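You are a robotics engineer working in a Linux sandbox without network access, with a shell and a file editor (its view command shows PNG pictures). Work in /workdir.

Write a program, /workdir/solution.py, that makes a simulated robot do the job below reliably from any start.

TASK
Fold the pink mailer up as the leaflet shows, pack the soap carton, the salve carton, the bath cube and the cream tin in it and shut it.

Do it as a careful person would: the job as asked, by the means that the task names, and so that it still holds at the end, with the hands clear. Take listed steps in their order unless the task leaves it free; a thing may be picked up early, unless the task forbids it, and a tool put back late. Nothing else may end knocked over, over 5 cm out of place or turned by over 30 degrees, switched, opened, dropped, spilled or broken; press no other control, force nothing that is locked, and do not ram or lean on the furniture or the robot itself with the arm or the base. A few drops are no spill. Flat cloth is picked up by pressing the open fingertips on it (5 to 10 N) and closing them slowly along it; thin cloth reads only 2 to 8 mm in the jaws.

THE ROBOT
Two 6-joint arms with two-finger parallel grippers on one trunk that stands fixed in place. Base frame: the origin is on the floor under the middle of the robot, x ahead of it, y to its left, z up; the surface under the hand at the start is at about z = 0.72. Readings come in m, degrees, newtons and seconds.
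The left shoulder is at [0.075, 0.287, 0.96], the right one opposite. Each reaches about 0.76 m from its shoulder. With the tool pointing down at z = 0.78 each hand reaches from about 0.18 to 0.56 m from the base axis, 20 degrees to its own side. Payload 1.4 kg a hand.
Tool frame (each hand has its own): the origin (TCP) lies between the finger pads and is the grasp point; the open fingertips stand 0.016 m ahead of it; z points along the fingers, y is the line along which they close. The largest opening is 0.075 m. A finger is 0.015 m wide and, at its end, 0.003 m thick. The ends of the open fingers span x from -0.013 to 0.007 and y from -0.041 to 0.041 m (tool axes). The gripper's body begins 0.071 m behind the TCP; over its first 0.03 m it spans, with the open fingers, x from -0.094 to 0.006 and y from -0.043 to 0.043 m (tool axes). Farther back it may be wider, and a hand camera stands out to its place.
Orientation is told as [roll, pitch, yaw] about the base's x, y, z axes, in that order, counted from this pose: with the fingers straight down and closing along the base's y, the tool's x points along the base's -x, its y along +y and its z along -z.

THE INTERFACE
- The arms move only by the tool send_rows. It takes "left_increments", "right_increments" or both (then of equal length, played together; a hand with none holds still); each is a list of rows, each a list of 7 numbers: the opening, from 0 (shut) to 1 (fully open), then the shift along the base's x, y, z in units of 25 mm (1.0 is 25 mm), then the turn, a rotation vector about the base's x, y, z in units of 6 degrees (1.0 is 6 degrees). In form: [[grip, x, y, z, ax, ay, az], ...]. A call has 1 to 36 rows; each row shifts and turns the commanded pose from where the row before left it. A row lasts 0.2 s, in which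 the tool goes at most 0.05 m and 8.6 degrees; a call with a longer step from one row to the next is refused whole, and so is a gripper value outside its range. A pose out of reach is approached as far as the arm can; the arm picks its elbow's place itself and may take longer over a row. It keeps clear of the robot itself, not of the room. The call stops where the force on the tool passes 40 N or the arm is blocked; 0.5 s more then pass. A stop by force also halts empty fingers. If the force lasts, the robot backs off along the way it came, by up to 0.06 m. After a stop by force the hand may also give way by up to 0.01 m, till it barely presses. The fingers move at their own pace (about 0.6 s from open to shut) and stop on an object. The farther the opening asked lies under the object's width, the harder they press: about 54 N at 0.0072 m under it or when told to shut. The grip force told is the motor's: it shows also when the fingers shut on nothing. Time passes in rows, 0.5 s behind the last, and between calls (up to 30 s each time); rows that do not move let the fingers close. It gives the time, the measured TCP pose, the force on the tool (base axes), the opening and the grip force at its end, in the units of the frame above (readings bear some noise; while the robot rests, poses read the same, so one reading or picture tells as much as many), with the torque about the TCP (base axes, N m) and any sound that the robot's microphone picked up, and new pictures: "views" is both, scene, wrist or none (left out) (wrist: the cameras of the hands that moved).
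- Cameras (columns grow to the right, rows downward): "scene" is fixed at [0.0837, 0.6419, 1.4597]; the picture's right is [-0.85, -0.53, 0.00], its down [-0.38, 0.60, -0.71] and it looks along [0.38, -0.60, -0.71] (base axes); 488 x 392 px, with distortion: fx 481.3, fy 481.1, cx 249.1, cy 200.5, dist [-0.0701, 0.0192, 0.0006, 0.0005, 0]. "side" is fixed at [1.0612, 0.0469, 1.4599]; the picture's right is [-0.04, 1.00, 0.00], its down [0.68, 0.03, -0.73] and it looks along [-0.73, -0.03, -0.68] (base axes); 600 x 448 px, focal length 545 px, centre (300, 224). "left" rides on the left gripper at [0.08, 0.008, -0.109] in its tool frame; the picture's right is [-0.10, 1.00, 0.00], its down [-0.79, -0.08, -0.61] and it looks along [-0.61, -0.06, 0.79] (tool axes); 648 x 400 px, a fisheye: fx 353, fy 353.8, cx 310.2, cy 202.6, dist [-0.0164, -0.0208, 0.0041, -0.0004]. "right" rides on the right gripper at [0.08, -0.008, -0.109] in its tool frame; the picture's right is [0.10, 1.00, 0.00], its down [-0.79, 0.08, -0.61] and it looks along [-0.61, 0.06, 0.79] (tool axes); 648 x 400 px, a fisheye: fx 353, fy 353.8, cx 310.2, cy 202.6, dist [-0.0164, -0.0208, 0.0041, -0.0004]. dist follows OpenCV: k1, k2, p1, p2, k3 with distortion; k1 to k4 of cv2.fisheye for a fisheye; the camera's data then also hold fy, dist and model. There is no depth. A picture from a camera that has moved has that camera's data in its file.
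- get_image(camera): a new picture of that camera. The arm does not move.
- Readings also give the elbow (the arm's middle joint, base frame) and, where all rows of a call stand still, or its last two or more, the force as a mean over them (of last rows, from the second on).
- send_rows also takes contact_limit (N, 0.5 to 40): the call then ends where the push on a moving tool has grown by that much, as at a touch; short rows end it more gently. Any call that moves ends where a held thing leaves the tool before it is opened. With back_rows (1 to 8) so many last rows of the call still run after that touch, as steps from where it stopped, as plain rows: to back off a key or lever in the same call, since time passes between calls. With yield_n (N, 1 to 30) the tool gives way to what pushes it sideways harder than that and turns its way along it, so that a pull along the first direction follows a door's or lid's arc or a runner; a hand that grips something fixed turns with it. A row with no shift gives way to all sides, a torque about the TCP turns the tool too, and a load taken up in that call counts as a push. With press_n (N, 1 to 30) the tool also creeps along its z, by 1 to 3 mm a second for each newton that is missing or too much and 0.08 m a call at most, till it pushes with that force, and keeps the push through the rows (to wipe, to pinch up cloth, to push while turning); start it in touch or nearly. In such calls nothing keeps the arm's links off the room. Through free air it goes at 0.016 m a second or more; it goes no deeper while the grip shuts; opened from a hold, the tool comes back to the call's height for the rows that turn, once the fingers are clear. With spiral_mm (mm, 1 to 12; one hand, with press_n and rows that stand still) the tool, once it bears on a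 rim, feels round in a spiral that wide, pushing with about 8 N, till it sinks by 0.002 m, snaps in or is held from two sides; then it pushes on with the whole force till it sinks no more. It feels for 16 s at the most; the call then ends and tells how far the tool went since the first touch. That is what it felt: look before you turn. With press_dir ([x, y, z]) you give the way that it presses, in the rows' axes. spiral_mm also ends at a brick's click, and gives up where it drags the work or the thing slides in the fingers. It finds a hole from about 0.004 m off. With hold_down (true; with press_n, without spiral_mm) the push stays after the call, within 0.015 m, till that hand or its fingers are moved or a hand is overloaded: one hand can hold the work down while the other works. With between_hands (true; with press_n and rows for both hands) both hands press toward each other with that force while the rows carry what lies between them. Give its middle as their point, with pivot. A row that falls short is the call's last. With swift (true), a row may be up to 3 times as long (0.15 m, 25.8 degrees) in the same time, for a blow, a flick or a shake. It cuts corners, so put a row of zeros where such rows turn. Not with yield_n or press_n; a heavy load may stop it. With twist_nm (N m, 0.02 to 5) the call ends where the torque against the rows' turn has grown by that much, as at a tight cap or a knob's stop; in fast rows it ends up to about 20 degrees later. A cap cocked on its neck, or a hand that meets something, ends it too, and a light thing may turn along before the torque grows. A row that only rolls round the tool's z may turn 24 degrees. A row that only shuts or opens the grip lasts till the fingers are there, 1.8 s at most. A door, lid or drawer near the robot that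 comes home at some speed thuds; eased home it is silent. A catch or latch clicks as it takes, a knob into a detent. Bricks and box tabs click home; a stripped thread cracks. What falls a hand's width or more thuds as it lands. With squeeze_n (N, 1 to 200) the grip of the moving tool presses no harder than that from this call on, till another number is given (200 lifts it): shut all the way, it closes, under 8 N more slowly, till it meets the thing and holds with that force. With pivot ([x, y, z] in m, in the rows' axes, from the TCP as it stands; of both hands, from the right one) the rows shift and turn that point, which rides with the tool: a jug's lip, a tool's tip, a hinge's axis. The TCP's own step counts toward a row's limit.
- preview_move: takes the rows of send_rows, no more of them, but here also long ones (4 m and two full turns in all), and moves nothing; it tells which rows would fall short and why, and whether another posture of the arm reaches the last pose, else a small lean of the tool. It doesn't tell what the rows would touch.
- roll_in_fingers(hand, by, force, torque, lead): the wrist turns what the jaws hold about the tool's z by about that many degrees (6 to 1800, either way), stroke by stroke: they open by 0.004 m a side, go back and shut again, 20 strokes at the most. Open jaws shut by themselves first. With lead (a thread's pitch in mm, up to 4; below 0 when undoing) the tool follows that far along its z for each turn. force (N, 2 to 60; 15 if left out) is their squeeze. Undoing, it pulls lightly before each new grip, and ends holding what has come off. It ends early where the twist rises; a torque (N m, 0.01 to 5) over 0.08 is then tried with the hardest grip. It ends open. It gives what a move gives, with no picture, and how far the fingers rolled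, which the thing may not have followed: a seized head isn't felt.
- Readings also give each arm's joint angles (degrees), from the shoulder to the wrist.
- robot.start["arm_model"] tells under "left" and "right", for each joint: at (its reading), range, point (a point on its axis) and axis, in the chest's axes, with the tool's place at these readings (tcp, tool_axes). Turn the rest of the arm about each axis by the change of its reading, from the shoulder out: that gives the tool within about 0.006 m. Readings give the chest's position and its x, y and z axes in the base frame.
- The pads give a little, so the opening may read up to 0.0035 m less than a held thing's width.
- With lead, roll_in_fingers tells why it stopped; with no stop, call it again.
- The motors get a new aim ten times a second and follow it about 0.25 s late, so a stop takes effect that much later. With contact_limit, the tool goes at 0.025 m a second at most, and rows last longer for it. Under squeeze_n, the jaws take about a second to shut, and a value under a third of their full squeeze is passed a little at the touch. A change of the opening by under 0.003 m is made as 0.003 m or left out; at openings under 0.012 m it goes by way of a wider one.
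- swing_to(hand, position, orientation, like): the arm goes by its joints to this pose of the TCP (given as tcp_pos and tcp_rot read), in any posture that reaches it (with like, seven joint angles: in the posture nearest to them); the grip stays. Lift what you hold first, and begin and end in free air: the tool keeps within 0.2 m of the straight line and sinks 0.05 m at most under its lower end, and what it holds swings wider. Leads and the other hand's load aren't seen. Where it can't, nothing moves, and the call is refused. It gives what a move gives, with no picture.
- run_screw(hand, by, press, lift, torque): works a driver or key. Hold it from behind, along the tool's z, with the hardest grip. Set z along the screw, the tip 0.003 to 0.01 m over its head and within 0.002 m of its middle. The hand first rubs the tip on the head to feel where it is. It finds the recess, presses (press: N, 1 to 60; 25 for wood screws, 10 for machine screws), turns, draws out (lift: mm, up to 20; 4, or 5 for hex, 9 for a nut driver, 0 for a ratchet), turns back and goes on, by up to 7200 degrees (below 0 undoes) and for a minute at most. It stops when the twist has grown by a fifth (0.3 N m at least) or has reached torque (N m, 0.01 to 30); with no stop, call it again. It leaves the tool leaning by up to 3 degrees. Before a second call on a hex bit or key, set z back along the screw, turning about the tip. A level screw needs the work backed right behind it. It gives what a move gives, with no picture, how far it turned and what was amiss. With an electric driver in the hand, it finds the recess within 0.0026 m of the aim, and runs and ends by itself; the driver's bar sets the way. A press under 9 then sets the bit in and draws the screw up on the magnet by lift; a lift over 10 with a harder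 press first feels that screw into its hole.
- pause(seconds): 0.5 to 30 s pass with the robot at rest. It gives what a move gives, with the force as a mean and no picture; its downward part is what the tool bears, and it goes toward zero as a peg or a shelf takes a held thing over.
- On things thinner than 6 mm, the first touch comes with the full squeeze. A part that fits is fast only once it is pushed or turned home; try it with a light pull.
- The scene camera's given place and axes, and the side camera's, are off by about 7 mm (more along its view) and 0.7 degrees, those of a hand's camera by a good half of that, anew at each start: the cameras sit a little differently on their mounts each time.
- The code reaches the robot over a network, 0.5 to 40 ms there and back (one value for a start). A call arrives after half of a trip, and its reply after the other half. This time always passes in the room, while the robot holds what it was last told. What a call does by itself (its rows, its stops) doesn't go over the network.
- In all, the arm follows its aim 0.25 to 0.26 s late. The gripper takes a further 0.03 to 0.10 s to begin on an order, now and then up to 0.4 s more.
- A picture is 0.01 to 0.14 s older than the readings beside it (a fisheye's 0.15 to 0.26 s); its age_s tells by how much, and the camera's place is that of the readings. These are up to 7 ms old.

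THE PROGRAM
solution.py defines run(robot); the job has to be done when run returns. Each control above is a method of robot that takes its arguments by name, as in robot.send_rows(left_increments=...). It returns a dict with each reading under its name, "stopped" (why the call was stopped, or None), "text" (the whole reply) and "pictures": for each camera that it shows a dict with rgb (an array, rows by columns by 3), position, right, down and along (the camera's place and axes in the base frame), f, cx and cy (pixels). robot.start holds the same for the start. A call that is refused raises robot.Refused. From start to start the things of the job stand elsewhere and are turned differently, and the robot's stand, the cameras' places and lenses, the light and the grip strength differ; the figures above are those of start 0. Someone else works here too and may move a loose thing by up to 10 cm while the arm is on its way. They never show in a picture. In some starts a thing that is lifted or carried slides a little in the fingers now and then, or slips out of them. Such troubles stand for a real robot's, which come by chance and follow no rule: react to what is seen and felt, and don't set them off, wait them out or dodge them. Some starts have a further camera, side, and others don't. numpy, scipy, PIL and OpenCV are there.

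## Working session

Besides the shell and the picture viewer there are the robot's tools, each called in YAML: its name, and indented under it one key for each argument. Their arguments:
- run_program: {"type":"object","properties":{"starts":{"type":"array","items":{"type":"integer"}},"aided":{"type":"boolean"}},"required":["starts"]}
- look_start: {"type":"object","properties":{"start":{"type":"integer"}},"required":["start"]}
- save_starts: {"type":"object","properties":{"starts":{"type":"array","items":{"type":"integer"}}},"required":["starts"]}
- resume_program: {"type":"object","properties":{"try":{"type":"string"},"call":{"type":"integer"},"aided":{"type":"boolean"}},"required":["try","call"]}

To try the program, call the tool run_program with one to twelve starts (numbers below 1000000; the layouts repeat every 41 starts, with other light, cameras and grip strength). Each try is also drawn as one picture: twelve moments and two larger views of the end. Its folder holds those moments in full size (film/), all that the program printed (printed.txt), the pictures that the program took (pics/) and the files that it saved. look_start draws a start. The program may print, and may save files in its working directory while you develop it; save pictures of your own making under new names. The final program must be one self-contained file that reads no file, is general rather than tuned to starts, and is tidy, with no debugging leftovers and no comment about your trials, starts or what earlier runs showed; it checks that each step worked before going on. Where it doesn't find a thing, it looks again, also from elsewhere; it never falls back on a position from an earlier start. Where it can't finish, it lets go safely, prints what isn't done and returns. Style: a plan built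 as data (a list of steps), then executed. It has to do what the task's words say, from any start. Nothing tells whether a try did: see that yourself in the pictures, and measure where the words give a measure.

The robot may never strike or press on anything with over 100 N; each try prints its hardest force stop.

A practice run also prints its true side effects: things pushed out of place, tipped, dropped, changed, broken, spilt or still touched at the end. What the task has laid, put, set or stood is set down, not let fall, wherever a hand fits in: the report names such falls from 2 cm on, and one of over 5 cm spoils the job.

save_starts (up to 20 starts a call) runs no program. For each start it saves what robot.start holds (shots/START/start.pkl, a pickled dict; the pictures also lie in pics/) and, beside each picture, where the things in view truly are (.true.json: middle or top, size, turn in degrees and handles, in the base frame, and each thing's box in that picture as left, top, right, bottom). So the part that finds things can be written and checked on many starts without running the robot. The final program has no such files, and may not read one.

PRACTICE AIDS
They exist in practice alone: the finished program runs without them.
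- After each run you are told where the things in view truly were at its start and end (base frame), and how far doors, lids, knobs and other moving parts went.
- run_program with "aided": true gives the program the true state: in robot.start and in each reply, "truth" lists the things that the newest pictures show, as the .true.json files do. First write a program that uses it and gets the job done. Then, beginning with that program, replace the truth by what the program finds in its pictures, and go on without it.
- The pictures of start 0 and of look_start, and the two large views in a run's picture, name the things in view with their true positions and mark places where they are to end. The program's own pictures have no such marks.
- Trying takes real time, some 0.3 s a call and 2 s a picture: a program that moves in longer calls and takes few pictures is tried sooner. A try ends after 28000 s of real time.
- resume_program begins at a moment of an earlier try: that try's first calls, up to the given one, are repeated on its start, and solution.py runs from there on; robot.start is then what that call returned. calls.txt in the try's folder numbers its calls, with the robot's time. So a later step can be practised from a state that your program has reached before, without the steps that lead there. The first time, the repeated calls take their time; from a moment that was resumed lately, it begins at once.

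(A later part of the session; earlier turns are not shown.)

```bash
cd /workdir; cat dev/lab.py
```

```text
# development harness round Body
from body import *
from model import *
import pickle,time,copy
np.set_printoptions(precision=1,suppress=True,linewidth=170)
def mo(yaw=0,lu=0,lv=0): return turn([-lv,lu,0])@turn(Z*(90+yaw))@DOWN
def at(p,R,tip=(0,0,0)): return frame(R,np.asarray(p,float)-R@np.asarray(tip,float))
def push(F,R,tip): return np.r_[F,np.cross(R@np.asarray(tip,float),F)/1000]
def short(k):
    k=k[12:];side='R' if k.startswith('right') else 'L' if k.startswith('left') else ''
    k=k.split(' ',1)[1] if side else k
    return {'wall top':'top','lid wing':'wing','tuck flap':'tuck'}.get(k,k.replace(' wall',''))+side
class Dry:
    def __init__(s,B): s.start={'t':0}
    def get_image(s,**k): raise RuntimeError('dry')
    def send_rows(s,**k): return dict(stopped=None,t=0,left_grasp_force=0,right_grasp_force=0)
class Lab(Body):
    def __init__(s,robot,start='37',resume=None):
        s.log=[];s.truth={};s.n=0;s.t0=time.time();s.A={};s.dry=robot is None
        if s.dry:
            robot=Dry(s)
            if not resume: robot.start=pickle.load(open(f'/workdir/runs/004_start{start}/log.pkl','rb'))[0]
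        if resume:
            s.log=pickle.load(open(f'/workdir/runs/{resume[0]}/log.pkl','rb'))[:resume[1]+1];s.n=resume[1]
            s.robot=robot;s.hands=copy.deepcopy(s.log[-1]['hands']);s.M=s.log[-1]['M'];s.A=dict(s.log[-1].get('A',{}));s.left,s.right=s.hands.values();s.reply=robot.start
            for h in s.hands.values(): h.force=np.r_[h.force,0,0,0][:6]
            return
        Body.__init__(s,robot);c=pickle.load(open('/workdir/dev/cal.pkl','rb'))
        for n,h in s.hands.items(): h.set_errors(c[start,n]);h.goal=h.pose
        s.note(robot.start);s.M=s.where();s.keep(robot.start)
    def note(s,r):
        for t in r.get('truth',[]) or []: s.truth[t['name']]=t
    def where(s):
        m=s.truth['pink mailer'];return frame(turn(Z*m['yaw']),[m['centre'][0]*1000,m['centre'][1]*1000,0])
    def keep(s,r): s.log.append(dict(r,hands=copy.deepcopy(s.hands),M=s.M,A=dict(s.A)))
    def take(s,r):
        if s.dry:
            for h in s.hands.values(): h.joints=h.wanted;h.width=h.opening
            s.reply=r;return
        Body.take(s,r);s.n+=1;s.note(r);s.keep(r)
    def save(s):
        if s.dry: return
        pickle.dump(s.log,open('log.pkl','wb'));print('real',round(time.time()-s.t0),'sim',s.reply['t'])
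    def look(s,c):
        r=s.robot.get_image(camera=c);s.note(r);s.n+=1;s.keep(r);return r['pictures'][c]
    s=1
    @property
    def own(s): return s.right if s.s>0 else s.left
    @property
    def oth(s): return s.left if s.s>0 else s.right
    def W(s,P): return s.M@np.diag([s.s,1,1,1])@P@np.diag([1,s.s,1,1])
    def go(s,tag='',say=True,**k):
        paths={};S=s.M[:3,:3]@np.diag([s.s,1,1])
        for n,h in (('own',s.own),('oth',s.oth)):
            if n in k:
                paths[h]=[]
                for w in k.pop(n):
                    w=(w if isinstance(w,tuple) else (w,))+(None,None)
                    paths[h].append((None if w[0] is None else s.W(w[0]),w[1],None if w[2] is None else (np.r_[w[2],0,0,0][:6].reshape(2,3)@S.T*[[1],[s.s]]).ravel()))
        try: r=s.move(paths,**k)
        except Trouble as e:
            print('TROUBLE',e);s.save();raise
        if say and not s.dry: print(s.n,tag,*[f"{h.name[0]} {s.at(h)[:3,3]} off {S.T@(h.pose-h.goal)[:3,3]} w {h.width:.1f}" for h in paths],*[])
        for x in r:
            if not x.startswith(('left','right','chest')) and x not in ('t','text','stopped','truth','pictures'): print('  !!',s.n,x,r[x])
        return r
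    def at(s,h): return np.diag([s.s,1,1,1])@inverse(s.M)@h.pose@np.diag([1,s.s,1,1])
    def ang(s,*cams,adopt=False):
        if s.dry: return
        s.truth={}
        for c in cams or ('side',): s.look(c)
        m=s.truth.get('pink mailer');o=''
        if m:
            D=inverse(s.M)@s.where();o=f"at {D[:2,3]} {turn_of(D[:3,:3])[2]:.0f} z{m['centre'][2]} t{m['tilt']}"
            if adopt: s.M=s.where();s.log[-1]['M']=s.M
        new={short(k):t['now'] for k,t in s.truth.items() if 'now' in t}
        print('   ',s.n,o,{k:v for k,v in new.items() if abs(v-s.A.get(k,0))>=1.5});s.A.update(new);s.log[-1]['A']=dict(s.A)
    def travel(s,h,pose,w=None):
        w=h.opening if w is None else w
        way=s.find_way(h,s.W(pose),w,Mailer(s.M,s.A).points())
        return s.move({h:[(p,w) for p in way]},speed=40)
    def clear(s,tag='',**A):
        s.A.update(A)
        if s.dry:
            from off import report
            print(tag,report(s.M,s.A,**{n:(inverse(s.M)@h.goal,h.opening) for n,h in s.hands.items()}),'lead',[round(np.linalg.norm((h.aim-h.arm.chain(h.wanted)[0])[:3,3])) for h in s.hands.values()])
def flip(B,h,edge,out,O0,span,roll,F=22,lift=2,N=10,toe=5,say=True):
    """edge: point on the card's edge; out: outward direction; O0: upright hand closing along out; span: anchor to edge"""
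    out=np.asarray(out,float);s=np.sign(O0[:,1]@out);ax=np.cross(out,Z)
    I=lambda w:(0,-s*w/2,0);U=lambda w:(0,s*w/2,0);n=h.name;key='own' if h is B.own else 'oth'
    p=np.asarray(edge,float)-span*out+[0,0,2.7];w=min(75,span+13);O=turn(ax*-math.degrees(2.7/span))@O0
    go=lambda path,**k:B.go(**{key:path},say=False,**k)
    f=lambda t:say and not B.dry and print(B.n,t,carry(B.at(h),I(h.width)).round(1),carry(B.at(h),U(h.width)).round(1),'w',round(h.width,1),B.reply[n+'_grasp_force'],end=' ')
    P=at(p,O,I(span));load=lambda a,b,O=O:push([0,0,-a],O,I(span))+push([0,0,-b],O,U(span))
    B.travel(h,frame(origin=Z*30)@P,w)
    go([frame(origin=Z*8)@P,P,(None,None,load(4,4))],speed=6,wait=1);f('set')
    go([(None,span)],wait=3);f('shut')
    go([(None,None,load(F,toe))],wait=1);f('load')
    go([(None,span-8)],wait=4,squeeze_n=N);f('grip')
    path=[(None,None,load(F,toe/2)),(None,None,load(F,0))]
    for a in (0,2,5,*np.linspace(9,roll,4)):
        O=turn(ax*a)@O0;path.append((at(p,O,I(span)),None,load(F,-lift*min(1,a/5),O)))
    go(path,wait=2);f('top')
    if say: B.ang(n)
    go([(None,min(75,span+14),load(F*.8,0,O)),(at(p+4*out,O,I(span)),None,[0,0,0]),at(p+4*out+[0,0,45],O0,I(span))],squeeze_n=200)
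def drag(B,h,x,y,yaw,O=None,p=(0,25,3),F=22,w=73):
    goal=frame(turn(Z*yaw),[x,y,0]);O=mo(0) if O is None else O;P=at(p,O)
    B.travel(h,at(np.add(p,[0,0,30]),O),w);a=B.W(P);b=goal@inverse(B.M)@a
    f=np.r_[0,0,-F,0,0,0];d=(b-a)[:3,3];t=turn_of(b[:3,:3]@a[:3,:3].T)[2]
    v=unit(np.r_[d[:2],np.radians(t)*60]);g=f+0.29*(F+1.8)*np.r_[v[0],v[1],0,0,0,v[2]*.06]
    B.move({h:[a,(None,None,f)]},speed=8);B.move({h:[(None,None,g),b,(None,None,f),(None,None,f*0),frame(origin=Z*35)@b]},speed=10)
    B.M=goal;B.ang(h.name,adopt=True)
def natural(h,p,lean=None):
    d=(np.asarray(p,float)-h.arm.points[0])[:2];lean=np.clip((np.linalg.norm(d)-400)/4,0,30) if lean is None else lean
    return frame(turn(Z*math.degrees(math.atan2(d[1],d[0])))@turn(-Y*lean)@DOWN,p)
def drag2(B,x,y,yaw,u=130,v=0,F=7,say=True):
    goal=frame(turn(Z*yaw),[x,y,0]);pts={B.right:[u,v,3],B.left:[-u,v,3]};paths={}
    for h,p in pts.items():
        a=carry(B.M,p);way=B.find_way(h,natural(h,a+Z*30),0,Mailer(B.M,B.A).points());B.move({h:[(q,0) for q in way]},speed=40)
    for h,p in pts.items():
        P=[carry(blend(B.M,goal,s),p) for s in np.linspace(0,1,7)];f=np.r_[0,0,-F,0,0,0]
        g=lambda a,b:f+np.r_[unit(b-a)*.29*(F+.9)*min(1,np.linalg.norm(b-a)/1),0,0,0]
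        paths[h]=[natural(h,P[0]),(None,None,f),(None,None,g(P[0],P[1]))]+[(natural(h,b),None,g(a,b)) for a,b in zip(P,P[1:])]+[(None,None,f),(None,None,f*0),natural(h,P[-1]+Z*30)]
    B.move(paths,speed=9);B.M=goal
    if say: B.ang('side',adopt=True)
MIR=lambda P:np.diag([-1,1,1,1])@P@np.diag([1,-1,1,1])
def slack(B,h,T,w,t):
    m=h.margin(T)
    if m<4: return m-30
    s=h.shape(T,w);d=np.linalg.norm(s[:,:3]-T[:3,3],axis=1);k=d>14;scale=np.clip(d[k]/80,.25,1)
    return min(((t.query(s[k,:3])[0]-1.5-s[k,3])/scale).min(),((s[k,2]-s[k,3])/scale).min(),trunk_gap(s)-15,m)
def drag3(B,x,y,yaw,F=7,say=True):
    goal=frame(turn(Z*yaw),[x,y,0]);paths={};up=frame(origin=Z*30);pts={}
    Ms=[blend(B.M,goal,s) for s in (0,.5,1)];ts=[cKDTree(Mailer(M,B.A).points()) for M in Ms]
    for h in (B.right,B.left):
        opts=[at([140,v,3],mo(a,lu,lv)) for v in (0,-25,25) for a in (-90,-60,0,30,60,90) for lu in (0,15) for lv in (0,-15,-30)]
        opts=[P if h is B.right else MIR(P) for P in opts]
        pts[h]=max(opts,key=lambda P:min(20,*(slack(B,h,M@P,0,t) for M,t in zip(Ms,ts))))
    for h,p in pts.items():
        way=B.find_way(h,up@B.M@p,0,Mailer(B.M,B.A).points());B.move({h:[(q,0) for q in way]},speed=40)
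    for h,p in pts.items():
        Q=[blend(B.M,goal,s)@p for s in np.linspace(0,1,7)];f=np.r_[0,0,-F,0,0,0]
        g=lambda a,b:f+np.r_[unit((b-a)[:3,3])*.29*(F+.9)*min(1,np.linalg.norm((b-a)[:3,3])),0,0,0]
        paths[h]=[Q[0],(None,None,f),(None,None,g(Q[0],Q[1]))]+[(b,None,g(a,b)) for a,b in zip(Q,Q[1:])]+[(None,None,f)]
    B.move(paths,speed=9,wait=1);B.M=goal
    if not B.dry: print(B.n,'drag',*[f'{(h.pose-h.goal)[:3,3]} {h.felt}' for h in paths])
    B.move({h:[(None,None,f*0),up@h.goal] for h in paths},speed=15)
    if say: B.ang('side',adopt=True)
def hold(B,p,O,F=14):
    B.travel(B.oth,at(np.add(p,[0,0,25]),O),0);B.go(oth=[at(p,O),(None,None,[0,0,-F])],speed=8,say=False)
def unhold(B,d=(0,0,30)): B.go(oth=[(None,None,[0,0,0]),frame(origin=d)@B.at(B.oth)],say=False)
def on(ang,name,p): return carry(panel_poses(ang)[name],p)
def dry(B,tag='',**A):
    B.clear(tag,**({(k if B.s>0 else k[:-1]+{'R':'L','L':'R'}.get(k[-1],k[-1])).replace('_',' '):v for k,v in A.items()} if B.dry else {}))

def E(wall,phi,om,sg,l=24,r=42,w=0,rel=0):
    s=1 if wall=='back' else -1;n=wall+' earR'
    return panel_poses({wall:phi,n:om})[n]@at([95+l,s*(54+r),0 if w else 1.35],turn(Y*-rel)@turn(Z*s*sg)@mo(0,90,0),(0,-w/2,0))
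def pinch_ear(B,wall,sg,om,phi=0,holder=None):
    s=1 if wall=='back' else -1;n=wall+'_earR';cam=B.own.name
    w=36;tip=(0,-w/2,0);O=turn(Z*s*10)@mo(0,52,0);P=panel_poses({wall:phi})[wall]
    B.travel(B.own,P@at([160,s*88,14],O,tip),w)
    if holder: hold(B,*holder)
    dry(B)
    B.go('in',own=[P@at([150,s*87,5.5],O,tip),P@at([135,s*85,5.5],O,tip)],speed=6);dry(B)
    B.go('up',own=[E(wall,phi,a,g,38,36,w,rel) for a,rel,g in ((30,15,sg*.45),(45,10,sg*.7),(om,4,sg))]+[E(wall,phi,om,sg,w=w)],speed=6);dry(B,**{n:om})
    B.go('shut',own=[(E(wall,phi,om,sg,w=w*k),w*k) for k in (.75,.5,.25,0)],wait=3);B.ang(cam)
def sweep(B,wall,keys,F=.8):
    s=1 if wall=='back' else -1;n=wall+' earR';phi=B.A[wall];path=[]
    for om,l,r,d,O in keys:
        P=panel_poses({wall:phi,n:om})[n];path.append((at(carry(P,[95+l,s*(54+r),-d]),O),0,P[:3,2]*F*(om>10)))
    B.travel(B.own,path[0][0],0);dry(B)
    if B.dry:
        for k,p in zip(keys[1:],path[1:]): B.go(own=[p]);dry(B,k[0],**{n.replace(' ','_'):k[0]})
    else: B.go('sweep',own=path[1:],speed=8,wait=1);B.ang(B.own.name)
    return path
def chain(o,t,i,s=45,v=0,d=0): return on({'outerR':o,'topR':t,'innerR':i},'innerR',[163+s,v,-d])
def session(*resume,**k):
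    def deco(f):
        def run(robot):
            B=Lab(robot,resume=(f'{resume[0]:03d}_start{k.get("start","37")}',resume[1]) if resume else None,**k)
            try: f(B)
            except Trouble as e: print('TROUBLE',B.n,e)
            finally: B.save()
        return run
    return deco
BK=[(0,66,22,10,mo(0,40,-30)),(0,44,18,7,mo(0,45,-25)),(45,42,16,6,mo(0,40,-30)),(90,42,16,4,mo(0,30,-40)),(125,42,16,5,mo(0,25,-42)),(160,42,16,5,mo(0,10,-45))]
FK=[(0,66,22,14,mo(0,35,-12)),(0,44,18,10,mo(0,35,-12)),(45,42,16,6,mo(0,38,-20)),(90,42,16,4,mo(0,38,-20)),(125,42,16,6,mo(0,35,-15)),(160,42,16,7,mo(0,28,-6))]
def ears(B):
    for wall,K in (('back',BK),('front',FK)):
        p=sweep(B,wall,K)
        B.go(own=[(p[-2][0],0,[0,0,0]),p[-3][0],frame(origin=[25,0,0])@p[-3][0],frame(origin=[50,0,25])@p[-3][0]],speed=12,say=False);B.ang(B.own.name);dry(B,**{wall+'_earR':81})
def fork_raise(B,holder):
    w=36;tip=(0,-w/2,0);O=mo(0,50,-8);v=0
    B.travel(B.own,at([235,v,14],O,tip),w);dry(B)
    if holder: hold(B,*holder)
    B.go('in',own=[at([225,v,5],O,tip),at([212,v,5],O,tip)],speed=6);dry(B)
    B.go('raise',own=[at(chain(o,t,t,44,v),O,tip) for o,t,O in ((6,10,mo(0,50,-8)),(25,11,mo(0,50,-10)),(50,10,mo(0,45,-15)),(75,10,mo(0,40,-20)),(90,14,mo(0,35,-25)))],speed=8);B.ang(B.own.name)
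    B.go('off',own=[at(chain(70,10,10,44,v),mo(0,35,-25),tip),at(chain(40,9,9,44,v),mo(0,45,-15),tip),at(chain(40,9,9,75,v,10),mo(0,45,-15),tip)],speed=10);dry(B,outerR=42)
def roll(B,o0=40,N=40):
    w=60;v=0;lv=-30;tip=lambda w:(0,w/2,0)
    B.travel(B.own,at(chain(o0,1,16,42,v,16),mo(0,42,-20),tip(w)),w);dry(B)
    path=[]
    for o,t,i,lu,w,d,f in ((o0+2,1,17,42,60,3,0),(68,8,22,35,60,3,0),(80,20,35,25,60,2,0),(80,40,48,18,60,1,1),(80,55,60,12,60,0,1.5),(82,68,72,6,54,0,1.5),(85,80,80,0,40,0,1)):
        P=panel_poses({'outerR':o,'topR':t,'innerR':i})['innerR']
        path.append((at(chain(o,t,i,42,v,d),mo(0,lu,lv),tip(w)),w,P[:3,2]*f))
    B.go('roll',own=path,speed=7);B.ang(B.own.name)
    B.go('shut',own=[(at([96,v,17],mo(0,0,lv)),0,[0,0,0])],wait=5,squeeze_n=N);B.ang(B.own.name)
    B.go('open',own=[(at([96,v,16],mo(0,0,lv)),12),(at([96,v,16.5],mo(0,0,lv)),24)],wait=2,squeeze_n=200);B.ang(B.own.name);dry(B,outerR=90,topR=90,innerR=90)
    O=mo(0,0,lv);B.go(own=[at([96,-25,75],O),(at([95,-15,75],O),0)],speed=12,say=False)
    B.go('press',own=[at([94.5,-10,62],O),(None,None,[0,0,-16])],wait=2,speed=5)
    B.go(own=[(None,None,[0,0,0]),at([96,-25,85],O)],say=False);B.ang(B.own.name)
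def clasp(B,F=6,v=-12):
    O=mo(0,0,-28);B.travel(B.oth,at([-95,v-20,80],O),30)
    B.go(oth=[at([-95,v,40],O),(at([-95,v,39],O),0)],wait=3,speed=10,squeeze_n=20,say=False);B.go(oth=[(None,None,[0,0,-F])],say=False)
def unclasp(B,v=-12):
    O=mo(0,0,-28);B.go(oth=[(None,None,[0,0,0]),(at([-95,v,40],O),30),at([-95,v-22,82],O)],squeeze_n=200,say=False,speed=12)
def gather(B,F=13):
    O=mo(-90,44,0);tip=(-22,0,-18);f=push([0,0,-F],O,tip);B.s*=-1
    B.travel(B.own,at([99,0,78],O,tip),74)
    B.go('on',own=[at([99,0,60],O,tip),(None,None,f)],speed=6,wait=1,say=False)
    B.go('gather',own=[(at([98,0,56],O,tip),48,f),(at([97,0,49],O,tip),22,f)],speed=1.2,wait=1);B.ang(B.own.name);B.s*=-1
    B.A.update(front=89,back=90)
def ungather(B):
    B.s*=-1;B.go(own=[(None,None,[0,0,0]),frame(origin=[10,0,35])@B.at(B.own)],say=False);B.s*=-1
def roll(B,o0=40,N=200):
    w=60;v=-18;lv=-22;tip=lambda w:(0,w/2,0)
    B.travel(B.own,at(chain(o0,1,16,42,v,16),mo(0,42,-20),tip(w)),w);dry(B)
    path=[]
    for o,t,i,lu,w,d,f in ((o0+2,1,17,42,60,3,0),(68,8,22,35,60,3,0),(80,20,35,25,60,2,0),(80,40,48,18,60,1,1),(80,55,60,12,60,0,1.5),(82,68,72,6,54,0,1.5)):
        P=panel_poses({'outerR':o,'topR':t,'innerR':i})['innerR']
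        path.append((at(chain(o,t,i,42,v,d),mo(0,lu,lv),tip(w)),w,P[:3,2]*f))
        if B.dry: B.go(own=path[-1:]);dry(B,t,outerR=o,topR=t,innerR=i)
    B.go('roll',own=path[-1 if B.dry else 0:]+[(at([93,v,14],mo(0,0,lv)),44,[1.5,0,-2]),(at([89,v,7],mo(0,0,lv)),36,[1.5,0,-2.5])],speed=7,wait=1);B.ang(B.own.name);dry(B,outerR=90,topR=95,innerR=60)
    B.go('shut',own=[(at([92,v,7],mo(0,0,lv)),18,[0,0,-1]),(at([95,v,7.5],mo(0,3,lv)),0,[0,0,0])],wait=3,speed=1.5,squeeze_n=N);B.ang(B.own.name)
    for k in range(3):
        if B.own.width<11.5: break
        B.go('wiggle',own=[at([95,v,7.5],mo(0,a,lv)) for a in (8,-4,8,0)],wait=1,speed=3);B.ang(B.own.name)
    if B.own.width>11.5: raise Trouble('not shut')
    B.go('open',own=[(at([95,v,7],mo(0,0,lv)),12),(at([95,v,7.5],mo(0,0,lv)),24)],wait=2,squeeze_n=200);B.ang(B.own.name);dry(B,outerR=90,topR=90,innerR=90)
    O=mo(0,0,lv);B.go(own=[at([96,v-12,75],O),(at([95,v,75],O),0)],speed=12,say=False)
    B.go('press',own=[at([94,v,62],O),(None,None,[0,0,-16])],wait=2,speed=5)
    B.go(own=[(None,None,[0,0,0]),at([96,v-10,85],O)],say=False);B.ang(B.own.name)
def roll(B,o0=40):
    w=60;v=-18;lv=-22;tip=lambda w:(0,w/2,0);O=mo(0,0,lv);n=B.own.name;S='R' if B.s>0 else 'L'
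    B.A.update({'outer'+S:o0,'top'+S:1,'inner'+S:16})
    B.travel(B.own,at(chain(o0,1,16,42,v,16),mo(0,42,-20),tip(w)),w);dry(B)
    path=[]
    for o,t,i,lu,w,d,f in ((o0+2,1,17,42,60,3,0),(68,8,22,35,60,3,0),(80,20,35,25,60,2,0),(80,40,48,18,60,1,1),(80,55,60,12,60,0,1.5),(82,68,72,6,54,0,1.5)):
        P=panel_poses({'outerR':o,'topR':t,'innerR':i})['innerR']
        path.append((at(chain(o,t,i,42,v,d),mo(0,lu,lv),tip(w)),w,P[:3,2]*f))
    B.go('roll',own=path+[(at([93,v,14],O),44,[1.5,0,-2]),(at([89,v,8],O),36,[1.5,0,-2.5])],speed=7,wait=1);B.ang(n);dry(B,outerR=90,topR=95,innerR=60)
    B.go('shut',own=[(at([92,v,8.5],O),18,[0,0,-1]),(at([95,v,9],mo(0,3,lv)),0,[0,0,0])],wait=3,speed=1.5,squeeze_n=200)
    for k in range(3):
        if B.own.width<11.5: break
        B.go('wiggle',own=[at([95,v,9],mo(0,a,lv)) for a in (8,-4,8,0)],wait=1,speed=3);B.ang(n)
    if B.own.width>11.5: raise Trouble('not shut')
    w=B.own.width-.6
    B.go('ease',own=[(at([95,v,9.3],O),13)],wait=1,say=False);B.go('light',own=[(at([95,v,9],O),w)],wait=3);print(B.reply[n+'_grasp_force'])
    for f in (10,17,24):
        r=B.go(f'f{f}',own=[(at([94,v,8-f/8],O),None,[0,0,-f])],wait=2)
        if 'heard' in r: break
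    B.go('open',own=[(at([95,v,6],O),None,[0,0,0]),(at([95,v,7.5],O),24)],wait=1);B.ang(n);dry(B,outerR=90,topR=90,innerR=90)
    seat(B)
def seat(B):
    v=-18;O=mo(0,0,-22);B.go(own=[at([96,v-12,75],O),(at([95,v,75],O),0)],speed=12,say=False)
    B.go('press',own=[at([94,v,62],O),(None,None,[0,0,-18])],wait=2,speed=5)
    B.go(own=[(None,None,[0,0,0]),at([96,v-10,85],O)],say=False);B.ang(B.own.name)
PACK={'soap carton':(42,20,180,-43,4,-8,28),'bath cube':(36,22,90,38,24,-8,37),'cream tin':(44,19,15,41,-19,0,22),'salve carton':(22,20,180,-1,4,-8,28)}
def pack(B,name,t):
    wd,ht,step,u,v,dv,lean=PACK[name];c=1000*np.array(t['centre'][:2]);h=B.left if c[1]>0 else B.right
    G=at([0,dv,ht-9],mo(0,0,-lean));w=min(75,wd+18);tr=cKDTree(Mailer(B.M,B.A).points())
    opts=[frame(turn(Z*(t['yaw']+90+k)),[*c,0])@G for k in range(0,360,step)]
    P=max(opts,key=lambda P:min(h.margin(P),40,*([trunk_gap(h.shape(P,w))] if h.margin(P)>0 else [])));up=lambda P,z:frame(origin=Z*z)@P
    T=B.M@frame(origin=[u,v,2.7])@G;mv=lambda *p,**k:B.move({h:list(p)},**k);pts=Mailer(B.M,B.A).points()
    mv(*[(p,w) for p in B.find_way(h,up(P,45),w,pts)],speed=40)
    mv(P,speed=8,wait=1);mv((up(P,-.2),0),wait=5,squeeze_n=8);print(B.n,name,h.name,round(h.margin(P)),h.width,B.reply[h.name+'_grasp_force'],(h.pose-P)[:3,3])
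    mv(up(P,70),speed=12);A=frame(origin=B.M[:3,:3]@[0,-12,72])@T
    mv(*[(p,0) for p in B.find_way(h,A,0,pts)],speed=30)
    mv(up(T,25),T,speed=8,wait=1);print(B.n,(inverse(B.M)@h.pose)[:3,3]-(inverse(B.M)@T)[:3,3]);B.clear()
    mv((up(T,.2),wd+4),wait=2,squeeze_n=200);mv(up(T,25),A,speed=12);B.ang(h.name)
    for k,t in B.truth.items():
        if k in PACK: print('   ',k,carry(inverse(B.M),1000*np.array(t['centre'])-[0,0,720]),t['yaw'],t['tilt'])
    mv(*[(p,None) for p in B.find_way(h,natural(h,[330,-h.side*230,130]),h.opening,pts)],speed=40)
```

```bash
cd /workdir; cat dev/body.py dev/geo.py
```

```text
from kin import *
import functools
from scipy.spatial import cKDTree
from scipy.spatial.distance import cdist

# ---------------------------------------------------------------- moving the hands
# Poses are those of the point between the fingers' ends, with the tool's axes, in
# the world: the base's frame, raised to the table.

HANDS = ('left', 'right')
TABLE = frame(origin=(0, 0, 720))
TIPS = frame(origin=(0, 0, 15.5))
OPEN = 75.0
TRUNK = np.array([155.0, 131.0])
STIFFNESS = np.array([78.0, 78.0, 78.0, 10.0, 10.0, 10.0])
FRICTION = np.array([0.25, 0.76, 0.28, 0.15, 0.34, 0.35])


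FINGER = np.array([(0, -6, 6, 2.5), (15, -19, 7, 5), (35, -37, 8, 10), (50, -53, 9, 17), (63, -84, 10, 28)], float)


class Trouble(Exception):
    """A step did not go as planned."""


def block(*spans, step=14.0):
    """Points on the faces of a box."""
    axes = [np.linspace(a, b, math.ceil((b - a) / step) + 1) for a, b in spans]
    grid = np.stack(np.meshgrid(*axes), -1).reshape(-1, 3)
    return grid[np.any([(grid[:, i] == a) | (grid[:, i] == b) for i, (a, b) in enumerate(spans)], 0)]


def finger_points(opening):
    points = []
    for depth in (0, 7, 15, 25, 35, 43, 50, 57, 63):
        low, high, thick = (np.interp(depth, FINGER[:, 0], FINGER[:, i]) for i in (1, 2, 3))
        for x in np.linspace(low, high, 3 + depth // 15):
            points += [(x, s * (opening / 2 + y), -depth) for s in (1, -1) for y in (0, thick)]
    return np.array(points)


@functools.lru_cache(maxsize=None)
def hand_shape(opening, side):
    """Balls (x, y, z, radius) that stand for the gripper, in the frame of its tips."""
    wide = max(30 + opening / 2, 66 - opening / 2)
    points = np.concatenate([finger_points(opening), block((-94, 10), (-wide, wide), (-88, -68), step=20),
                             block((-94, 6), (-43, 43), (-102, -88), step=20)])
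    balls = [(-44, 0, -depth, 31) for depth in (120, 140, 160, 185)] + [(-80, 0, -112, 18), (86, -8 * side, -138, 19)]
    balls += [(x, -8 * side, -138, 7) for x in range(-10, 70, 10)]
    return np.concatenate([np.c_[points, np.zeros(len(points))], balls])


def gap(first, second):
    return (cdist(first[:, :3], second[:, :3]) - first[:, 3:] - second[:, 3]).min()


def trunk_gap(shape):
    """What is left of the room that the robot keeps between an arm and its own trunk."""
    beyond = shape[:, [0, 2]] - TRUNK
    return (np.linalg.norm(np.maximum(beyond, 0), axis=1) + np.minimum(beyond.max(1), 0) - shape[:, 3]).min() - 12


class Hand:
    """One arm with what is known of its errors, and what it was last told."""

    def __init__(self, name, start):
        self.name = name
        self.side = 1 if name == 'right' else -1
        self.arm = Arm(start['arm_model'][name], np.array(start['chest position']))
        self.friction = FRICTION.copy()
        self.way = np.zeros(6)
        self.force = np.zeros(6)
        self.set_errors(np.zeros(18))
        self.read(start)
        self.aim = tool_pose(start, name)
        self.goal, self.opening = self.pose, min(OPEN, self.width)
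        self.wanted = self.joints

    def set_errors(self, errors):
        """Offsets of the joints, of the camera on the hand and of the arm's foot: six numbers each."""
        self.errors = errors
        self.offsets = errors[:6] * [0, 1, 1, 1, 1, 1]
        foot = frame(origin=self.arm.points[0])
        self.base = inverse(TABLE) @ foot @ nudge(errors[12:]) @ inverse(foot)

    def read(self, reply):
        self.joints = self.arm.joints(tool_pose(reply, self.name))
        self.width = 1000 * reply[self.name + '_grip_width']
        self.felt = np.array(reply[self.name + '_contact_force'])

    def pose_at(self, joints):
        return self.base @ self.arm.chain(joints + self.offsets)[0] @ TIPS

    @property
    def pose(self):
        return self.pose_at(self.joints)

    def joints_for(self, pose):
        joints = self.arm.joints(inverse(self.base) @ pose @ inverse(TIPS))
        return None if joints is None else joints - self.offsets

    def margin(self, pose):
        return self.arm.margin(self.joints_for(pose))

    def shape(self, pose, opening):
        """Balls that stand for the hand and its arm, in the world."""
        hand = hand_shape(2 * round(float(opening) / 2), self.side)
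        tool, points, axes = self.arm.chain(self.joints_for(pose) + self.offsets)
        _, shoulder, elbow, wrist, yoke, _ = carry(self.base, points)
        centre = carry(self.base @ tool, self.arm.centre)
        links = [np.c_[np.linspace(shoulder, elbow, 8), np.full(8, 36)], np.c_[np.linspace(elbow, wrist, 9), np.full(9, 36)],
                 [(*wrist, 45), (*(centre + 65 * unit(yoke - centre)), 37), (*(wrist + centre) / 2, 36)]]
        return np.concatenate([np.c_[carry(pose, hand[:, :3]), hand[:, 3]], *links])

    def levers(self, joints):
        """The joints' torques for a unit push of the tips along, and a unit twist about, each of the world's axes."""
        tool, points, axes = self.arm.chain(joints)
        return np.c_[np.cross(axes, (tool @ TIPS)[:3, 3] - points) / 1000, axes]

    def rows_to(self, pose, opening, force):
        """Rows that bring the tips to a pose and push there, led ahead by the joints' friction and give."""
        joints = self.joints_for(pose)
        self.way = np.clip(self.way + (joints - self.wanted) / 0.03, -1, 1)
        lead = self.friction * self.way + np.degrees(self.levers(joints) @ force / STIFFNESS)
        aim = self.arm.chain(joints + lead)[0]
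        step = np.r_[(aim - self.aim)[:3, 3] / 25, turn_of(aim[:3, :3] @ self.aim[:3, :3].T) / 6]
        self.aim, self.wanted, self.goal, self.opening, self.force = aim, joints, pose, opening, force
        return [min(1.0, max(0.0, opening / OPEN)), *step]


class Body:
    """Both hands."""

    def __init__(self, robot):
        self.robot = robot
        self.hands = {name: Hand(name, robot.start) for name in HANDS}
        self.left, self.right = self.hands.values()
        self.reply = robot.start

    def lay_out(self, paths, speed):
        """Cuts paths of (pose, opening, force) into steps of one row, the same number for each hand."""
        steps = {hand: [(hand.goal, hand.opening, hand.force)] for hand in paths}
        for index in range(max(map(len, paths.values()))):
            legs, count = {}, 1
            for hand, path in paths.items():
                begin = steps[hand][-1]
                point = path[index] if index < len(path) else begin
                point = point if isinstance(point, tuple) else (point,)
                end = tuple(old if new is None else np.asarray(new, float)
                            for old, new in zip(begin, point + (None, None)))
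                far = np.linalg.norm((end[0] - begin[0])[:3, 3]) / speed
                round_ = np.linalg.norm(turn_of(end[0][:3, :3] @ begin[0][:3, :3].T)) / min(8.0, 2 + speed / 4)
                count = max(count, math.ceil(max(far, round_, np.linalg.norm((end[2] - begin[2]) * [1, 1, 1, 5, 5, 5]) / 4)))
                legs[hand] = begin, end
            for hand, (begin, end) in legs.items():
                for share in np.arange(1, count + 1) / count:
                    steps[hand].append((blend(begin[0], end[0], share), begin[1] + share * (end[1] - begin[1]),
                                        begin[2] + share * (end[2] - begin[2])))
        return {hand: list_[1:] for hand, list_ in steps.items()}

    def check(self, steps):
        """Raises where a hand would not reach, or the arms would meet."""
        for hand, list_ in steps.items():
            for pose, opening, _ in list_:
                if hand.margin(pose) < 1 or trunk_gap(hand.shape(pose, opening)) < 0:
                    raise Trouble(f'the {hand.name} hand cannot reach {pose[:3, 3].round()}')
        shapes = {hand: hand.shape(hand.goal, hand.opening) for hand in self.hands.values()}
        least = min(8.0, gap(*shapes.values()) - 1)
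        for index in range(len(next(iter(steps.values())))):
            shapes.update({hand: hand.shape(*list_[index][:2]) for hand, list_ in steps.items()})
            if gap(*shapes.values()) < least:
                raise Trouble('the arms would meet')

    def move(self, paths, speed=30.0, wait=0, views='none', **options):
        steps = self.lay_out(paths, speed)
        self.check(steps)
        rows = {hand: [] for hand in steps}
        for index in range(len(next(iter(steps.values())))):
            new = {hand: hand.rows_to(*list_[index]) for hand, list_ in steps.items()}
            parts = math.ceil(max(max(np.linalg.norm(row[1:4]) / 1.95, np.linalg.norm(row[4:]) / 1.4, 1e-9)
                                  for row in new.values()))
            for hand, row in new.items():
                rows[hand] += [[float(row[0]), *(float(v) / parts for v in row[1:])]] * parts
        for list_ in rows.values():
            list_ += [[list_[-1][0], 0, 0, 0, 0, 0, 0]] * wait
        total = len(next(iter(rows.values())))
        for first in range(0, total, 36):
            calls = {hand.name + '_increments': list_[first:first + 36] for hand, list_ in rows.items()}
            reply = self.robot.send_rows(views=views if first + 36 >= total else 'none', **calls, **options)
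            self.take(reply)
            if reply['stopped'] or any('out of reach' in key for key in reply):
                for hand in rows:
                    hand.aim, hand.goal, hand.wanted = tool_pose(reply, hand.name), hand.pose, hand.joints
                    hand.force = np.zeros(6)
                raise Trouble(f'a move was stopped: {reply["stopped"]}')
        return reply

    def route(self, hand, poses):
        """Poses along a way through these, on which the joints turn evenly; None where one is out of reach."""
        if min(map(hand.margin, poses)) < 1:
            return None
        way = []
        for a, b in zip(poses, poses[1:]):
            first, last = hand.joints_for(a), hand.joints_for(b)
            count = math.ceil(max(np.linalg.norm((b - a)[:3, 3]) / 30, np.abs(last - first).max() / 6, 1e-9))
            way += [hand.pose_at(first + share * (last - first)) for share in np.arange(1, count + 1) / count] + [b]
        return way

    def room(self, hand, pose, opening, things):
        """How far the hand and its arm keep from the things, the table, the trunk and the other arm."""
        shape = hand.shape(pose, opening)
        other = self.left if hand is self.right else self.right
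        near = things.query(shape[:, :3], distance_upper_bound=100)[0]
        return min((near - shape[:, 3]).min(), (shape[:, 2] - shape[:, 3]).min(), trunk_gap(shape),
                   gap(shape, other.shape(other.goal, other.opening)) - 6)

    def find_way(self, hand, pose, opening, points):
        """A clear way to a pose: straight, over the top, or round by poses drawn at random."""
        def raised(base, height, aside=0):
            return frame(base[:3, :3], [base[0, 3], base[1, 3] - hand.side * aside, max(height, base[2, 3])])

        def detours():
            yield []
            for aside in (0, 60, 120):
                for height in (70, 110, 150, 200):
                    yield [raised(here, height, aside), raised(pose, height, aside)]
            for _ in range(150):
                yield [frame(turn(draw.normal(0, 12, 3)) @ end[:3, :3], end[:3, 3] + draw.normal([-30, -40 * hand.side, 60], 45))
                       for end in (here, pose)]

        if hand.margin(pose) < 1:
            raise Trouble(f'the {hand.name} hand cannot reach {pose[:3, 3].round()}')
        here, things, draw = hand.goal, cKDTree(points), np.random.default_rng(0)
        ends = [(end, self.room(hand, end, opening, things) - 1.5) for end in (here, pose)]
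        for between in detours():
            way = self.route(hand, [here, *between, pose])
            if way and all(self.room(hand, step, opening, things) >= min(
                    18, *(room + np.linalg.norm((step - end)[:3, 3]) / 8 for end, room in ends))
                    for step in way[len(way) // 2::4] + way):
                return way
        raise Trouble(f'no clear way for the {hand.name} hand to {pose[:3, 3].round()}')

    def take(self, reply):
        self.reply = reply
        for hand in self.hands.values():
            hand.read(reply)
import math
import cv2
import numpy as np
from scipy.spatial.transform import Rotation

# ---------------------------------------------------------------- geometry
# Lengths are in millimetres and angles in degrees throughout.

DOWN = np.diag([-1.0, 1.0, -1.0])
X, Y, Z = np.eye(3)


def unit(v):
    v = np.asarray(v, float)
    return v / (np.linalg.norm(v, axis=-1, keepdims=True) + 1e-12)


def turn(vector):
    """Rotation matrix of a rotation vector."""
    return cv2.Rodrigues(np.radians(np.asarray(vector, float)))[0]


def turn_of(matrix):
    return Rotation.from_matrix(matrix).as_rotvec(degrees=True)


def frame(rotation=np.eye(3), origin=(0, 0, 0)):
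    pose = np.eye(4)
    pose[:3, :3], pose[:3, 3] = rotation, origin
    return pose


def inverse(pose):
    return frame(pose[:3, :3].T, -pose[:3, :3].T @ pose[:3, 3])


def carry(pose, points):
    return np.asarray(points, float) @ pose[:3, :3].T + pose[:3, 3]


def about(point, vector):
    """The rigid motion that turns about an axis through a point."""
    rotation, point = turn(vector), np.asarray(point, float)
    return frame(rotation, point - rotation @ point)


def nudge(six):
    return frame(turn(six[3:6]), six[:3])


def blend(a, b, share):
    rotation = turn(share * turn_of(b[:3, :3] @ a[:3, :3].T)) @ a[:3, :3]
    return frame(rotation, a[:3, 3] + share * (b[:3, 3] - a[:3, 3]))


def wrap(angle, period=360.0):
    return (angle + period / 2) % period - period / 2


def camera_pose(picture):
    u, _, vt = np.linalg.svd(np.array([picture['right'], picture['down'], picture['along']], float).T)
    return frame(u @ vt, 1000 * np.asarray(picture['position'], float))


def project(picture, pose, points):
    """Pixels of points for a camera at that pose; NaN where they cannot be seen."""
    p = (np.asarray(points, float) - pose[:3, 3]) @ pose[:3, :3]
    k = picture.get('dist')
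    radius = np.hypot(p[..., 0], p[..., 1]) + 1e-9
    angle = np.arctan2(radius, p[..., 2])
    if picture.get('model') == 'fisheye':
        a = np.minimum(angle, 1.45)
        s = a * a
        scale = a * (1 + s * (k[0] + s * (k[1] + s * (k[2] + s * k[3])))) / radius
        x, y = p[..., 0] * scale, p[..., 1] * scale
    else:
        scale = np.tan(np.minimum(angle, 0.95)) / radius
        x, y = p[..., 0] * scale, p[..., 1] * scale
        if k is not None:
            s = x * x + y * y
            gain = 1 + s * (k[0] + s * (k[1] + s * k[4]))
            x, y = (x * gain + 2 * k[2] * x * y + k[3] * (s + 2 * x * x),
                    y * gain + k[2] * (s + 2 * y * y) + 2 * k[3] * x * y)
    return np.stack([picture['f'] * x + picture['cx'], picture.get('fy', picture['f']) * y + picture['cy']], -1)


def rays(picture, pose, pixels):
    """Directions of the lines of sight through pixels."""
    pixels = np.asarray(pixels, float).reshape(-1, 1, 2)
    lens = np.array([[picture['f'], 0, picture['cx']], [0, picture.get('fy', picture['f']), picture['cy']], [0, 0, 1]])
    k = picture.get('dist')
    if picture.get('model') == 'fisheye':
        flat = cv2.fisheye.undistortPoints(pixels, lens, np.asarray(k, float))
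    else:
        flat = cv2.undistortPoints(pixels, lens, None if k is None else np.asarray(k, float))
    flat = flat.reshape(-1, 2)
    return unit(np.c_[flat, np.ones(len(flat))]) @ pose[:3, :3].T


def sample(image, pixels, border=0):
    pixels = np.asarray(pixels, np.float32)
    return cv2.remap(image, pixels[..., 0], pixels[..., 1], cv2.INTER_LINEAR, borderValue=border)
```

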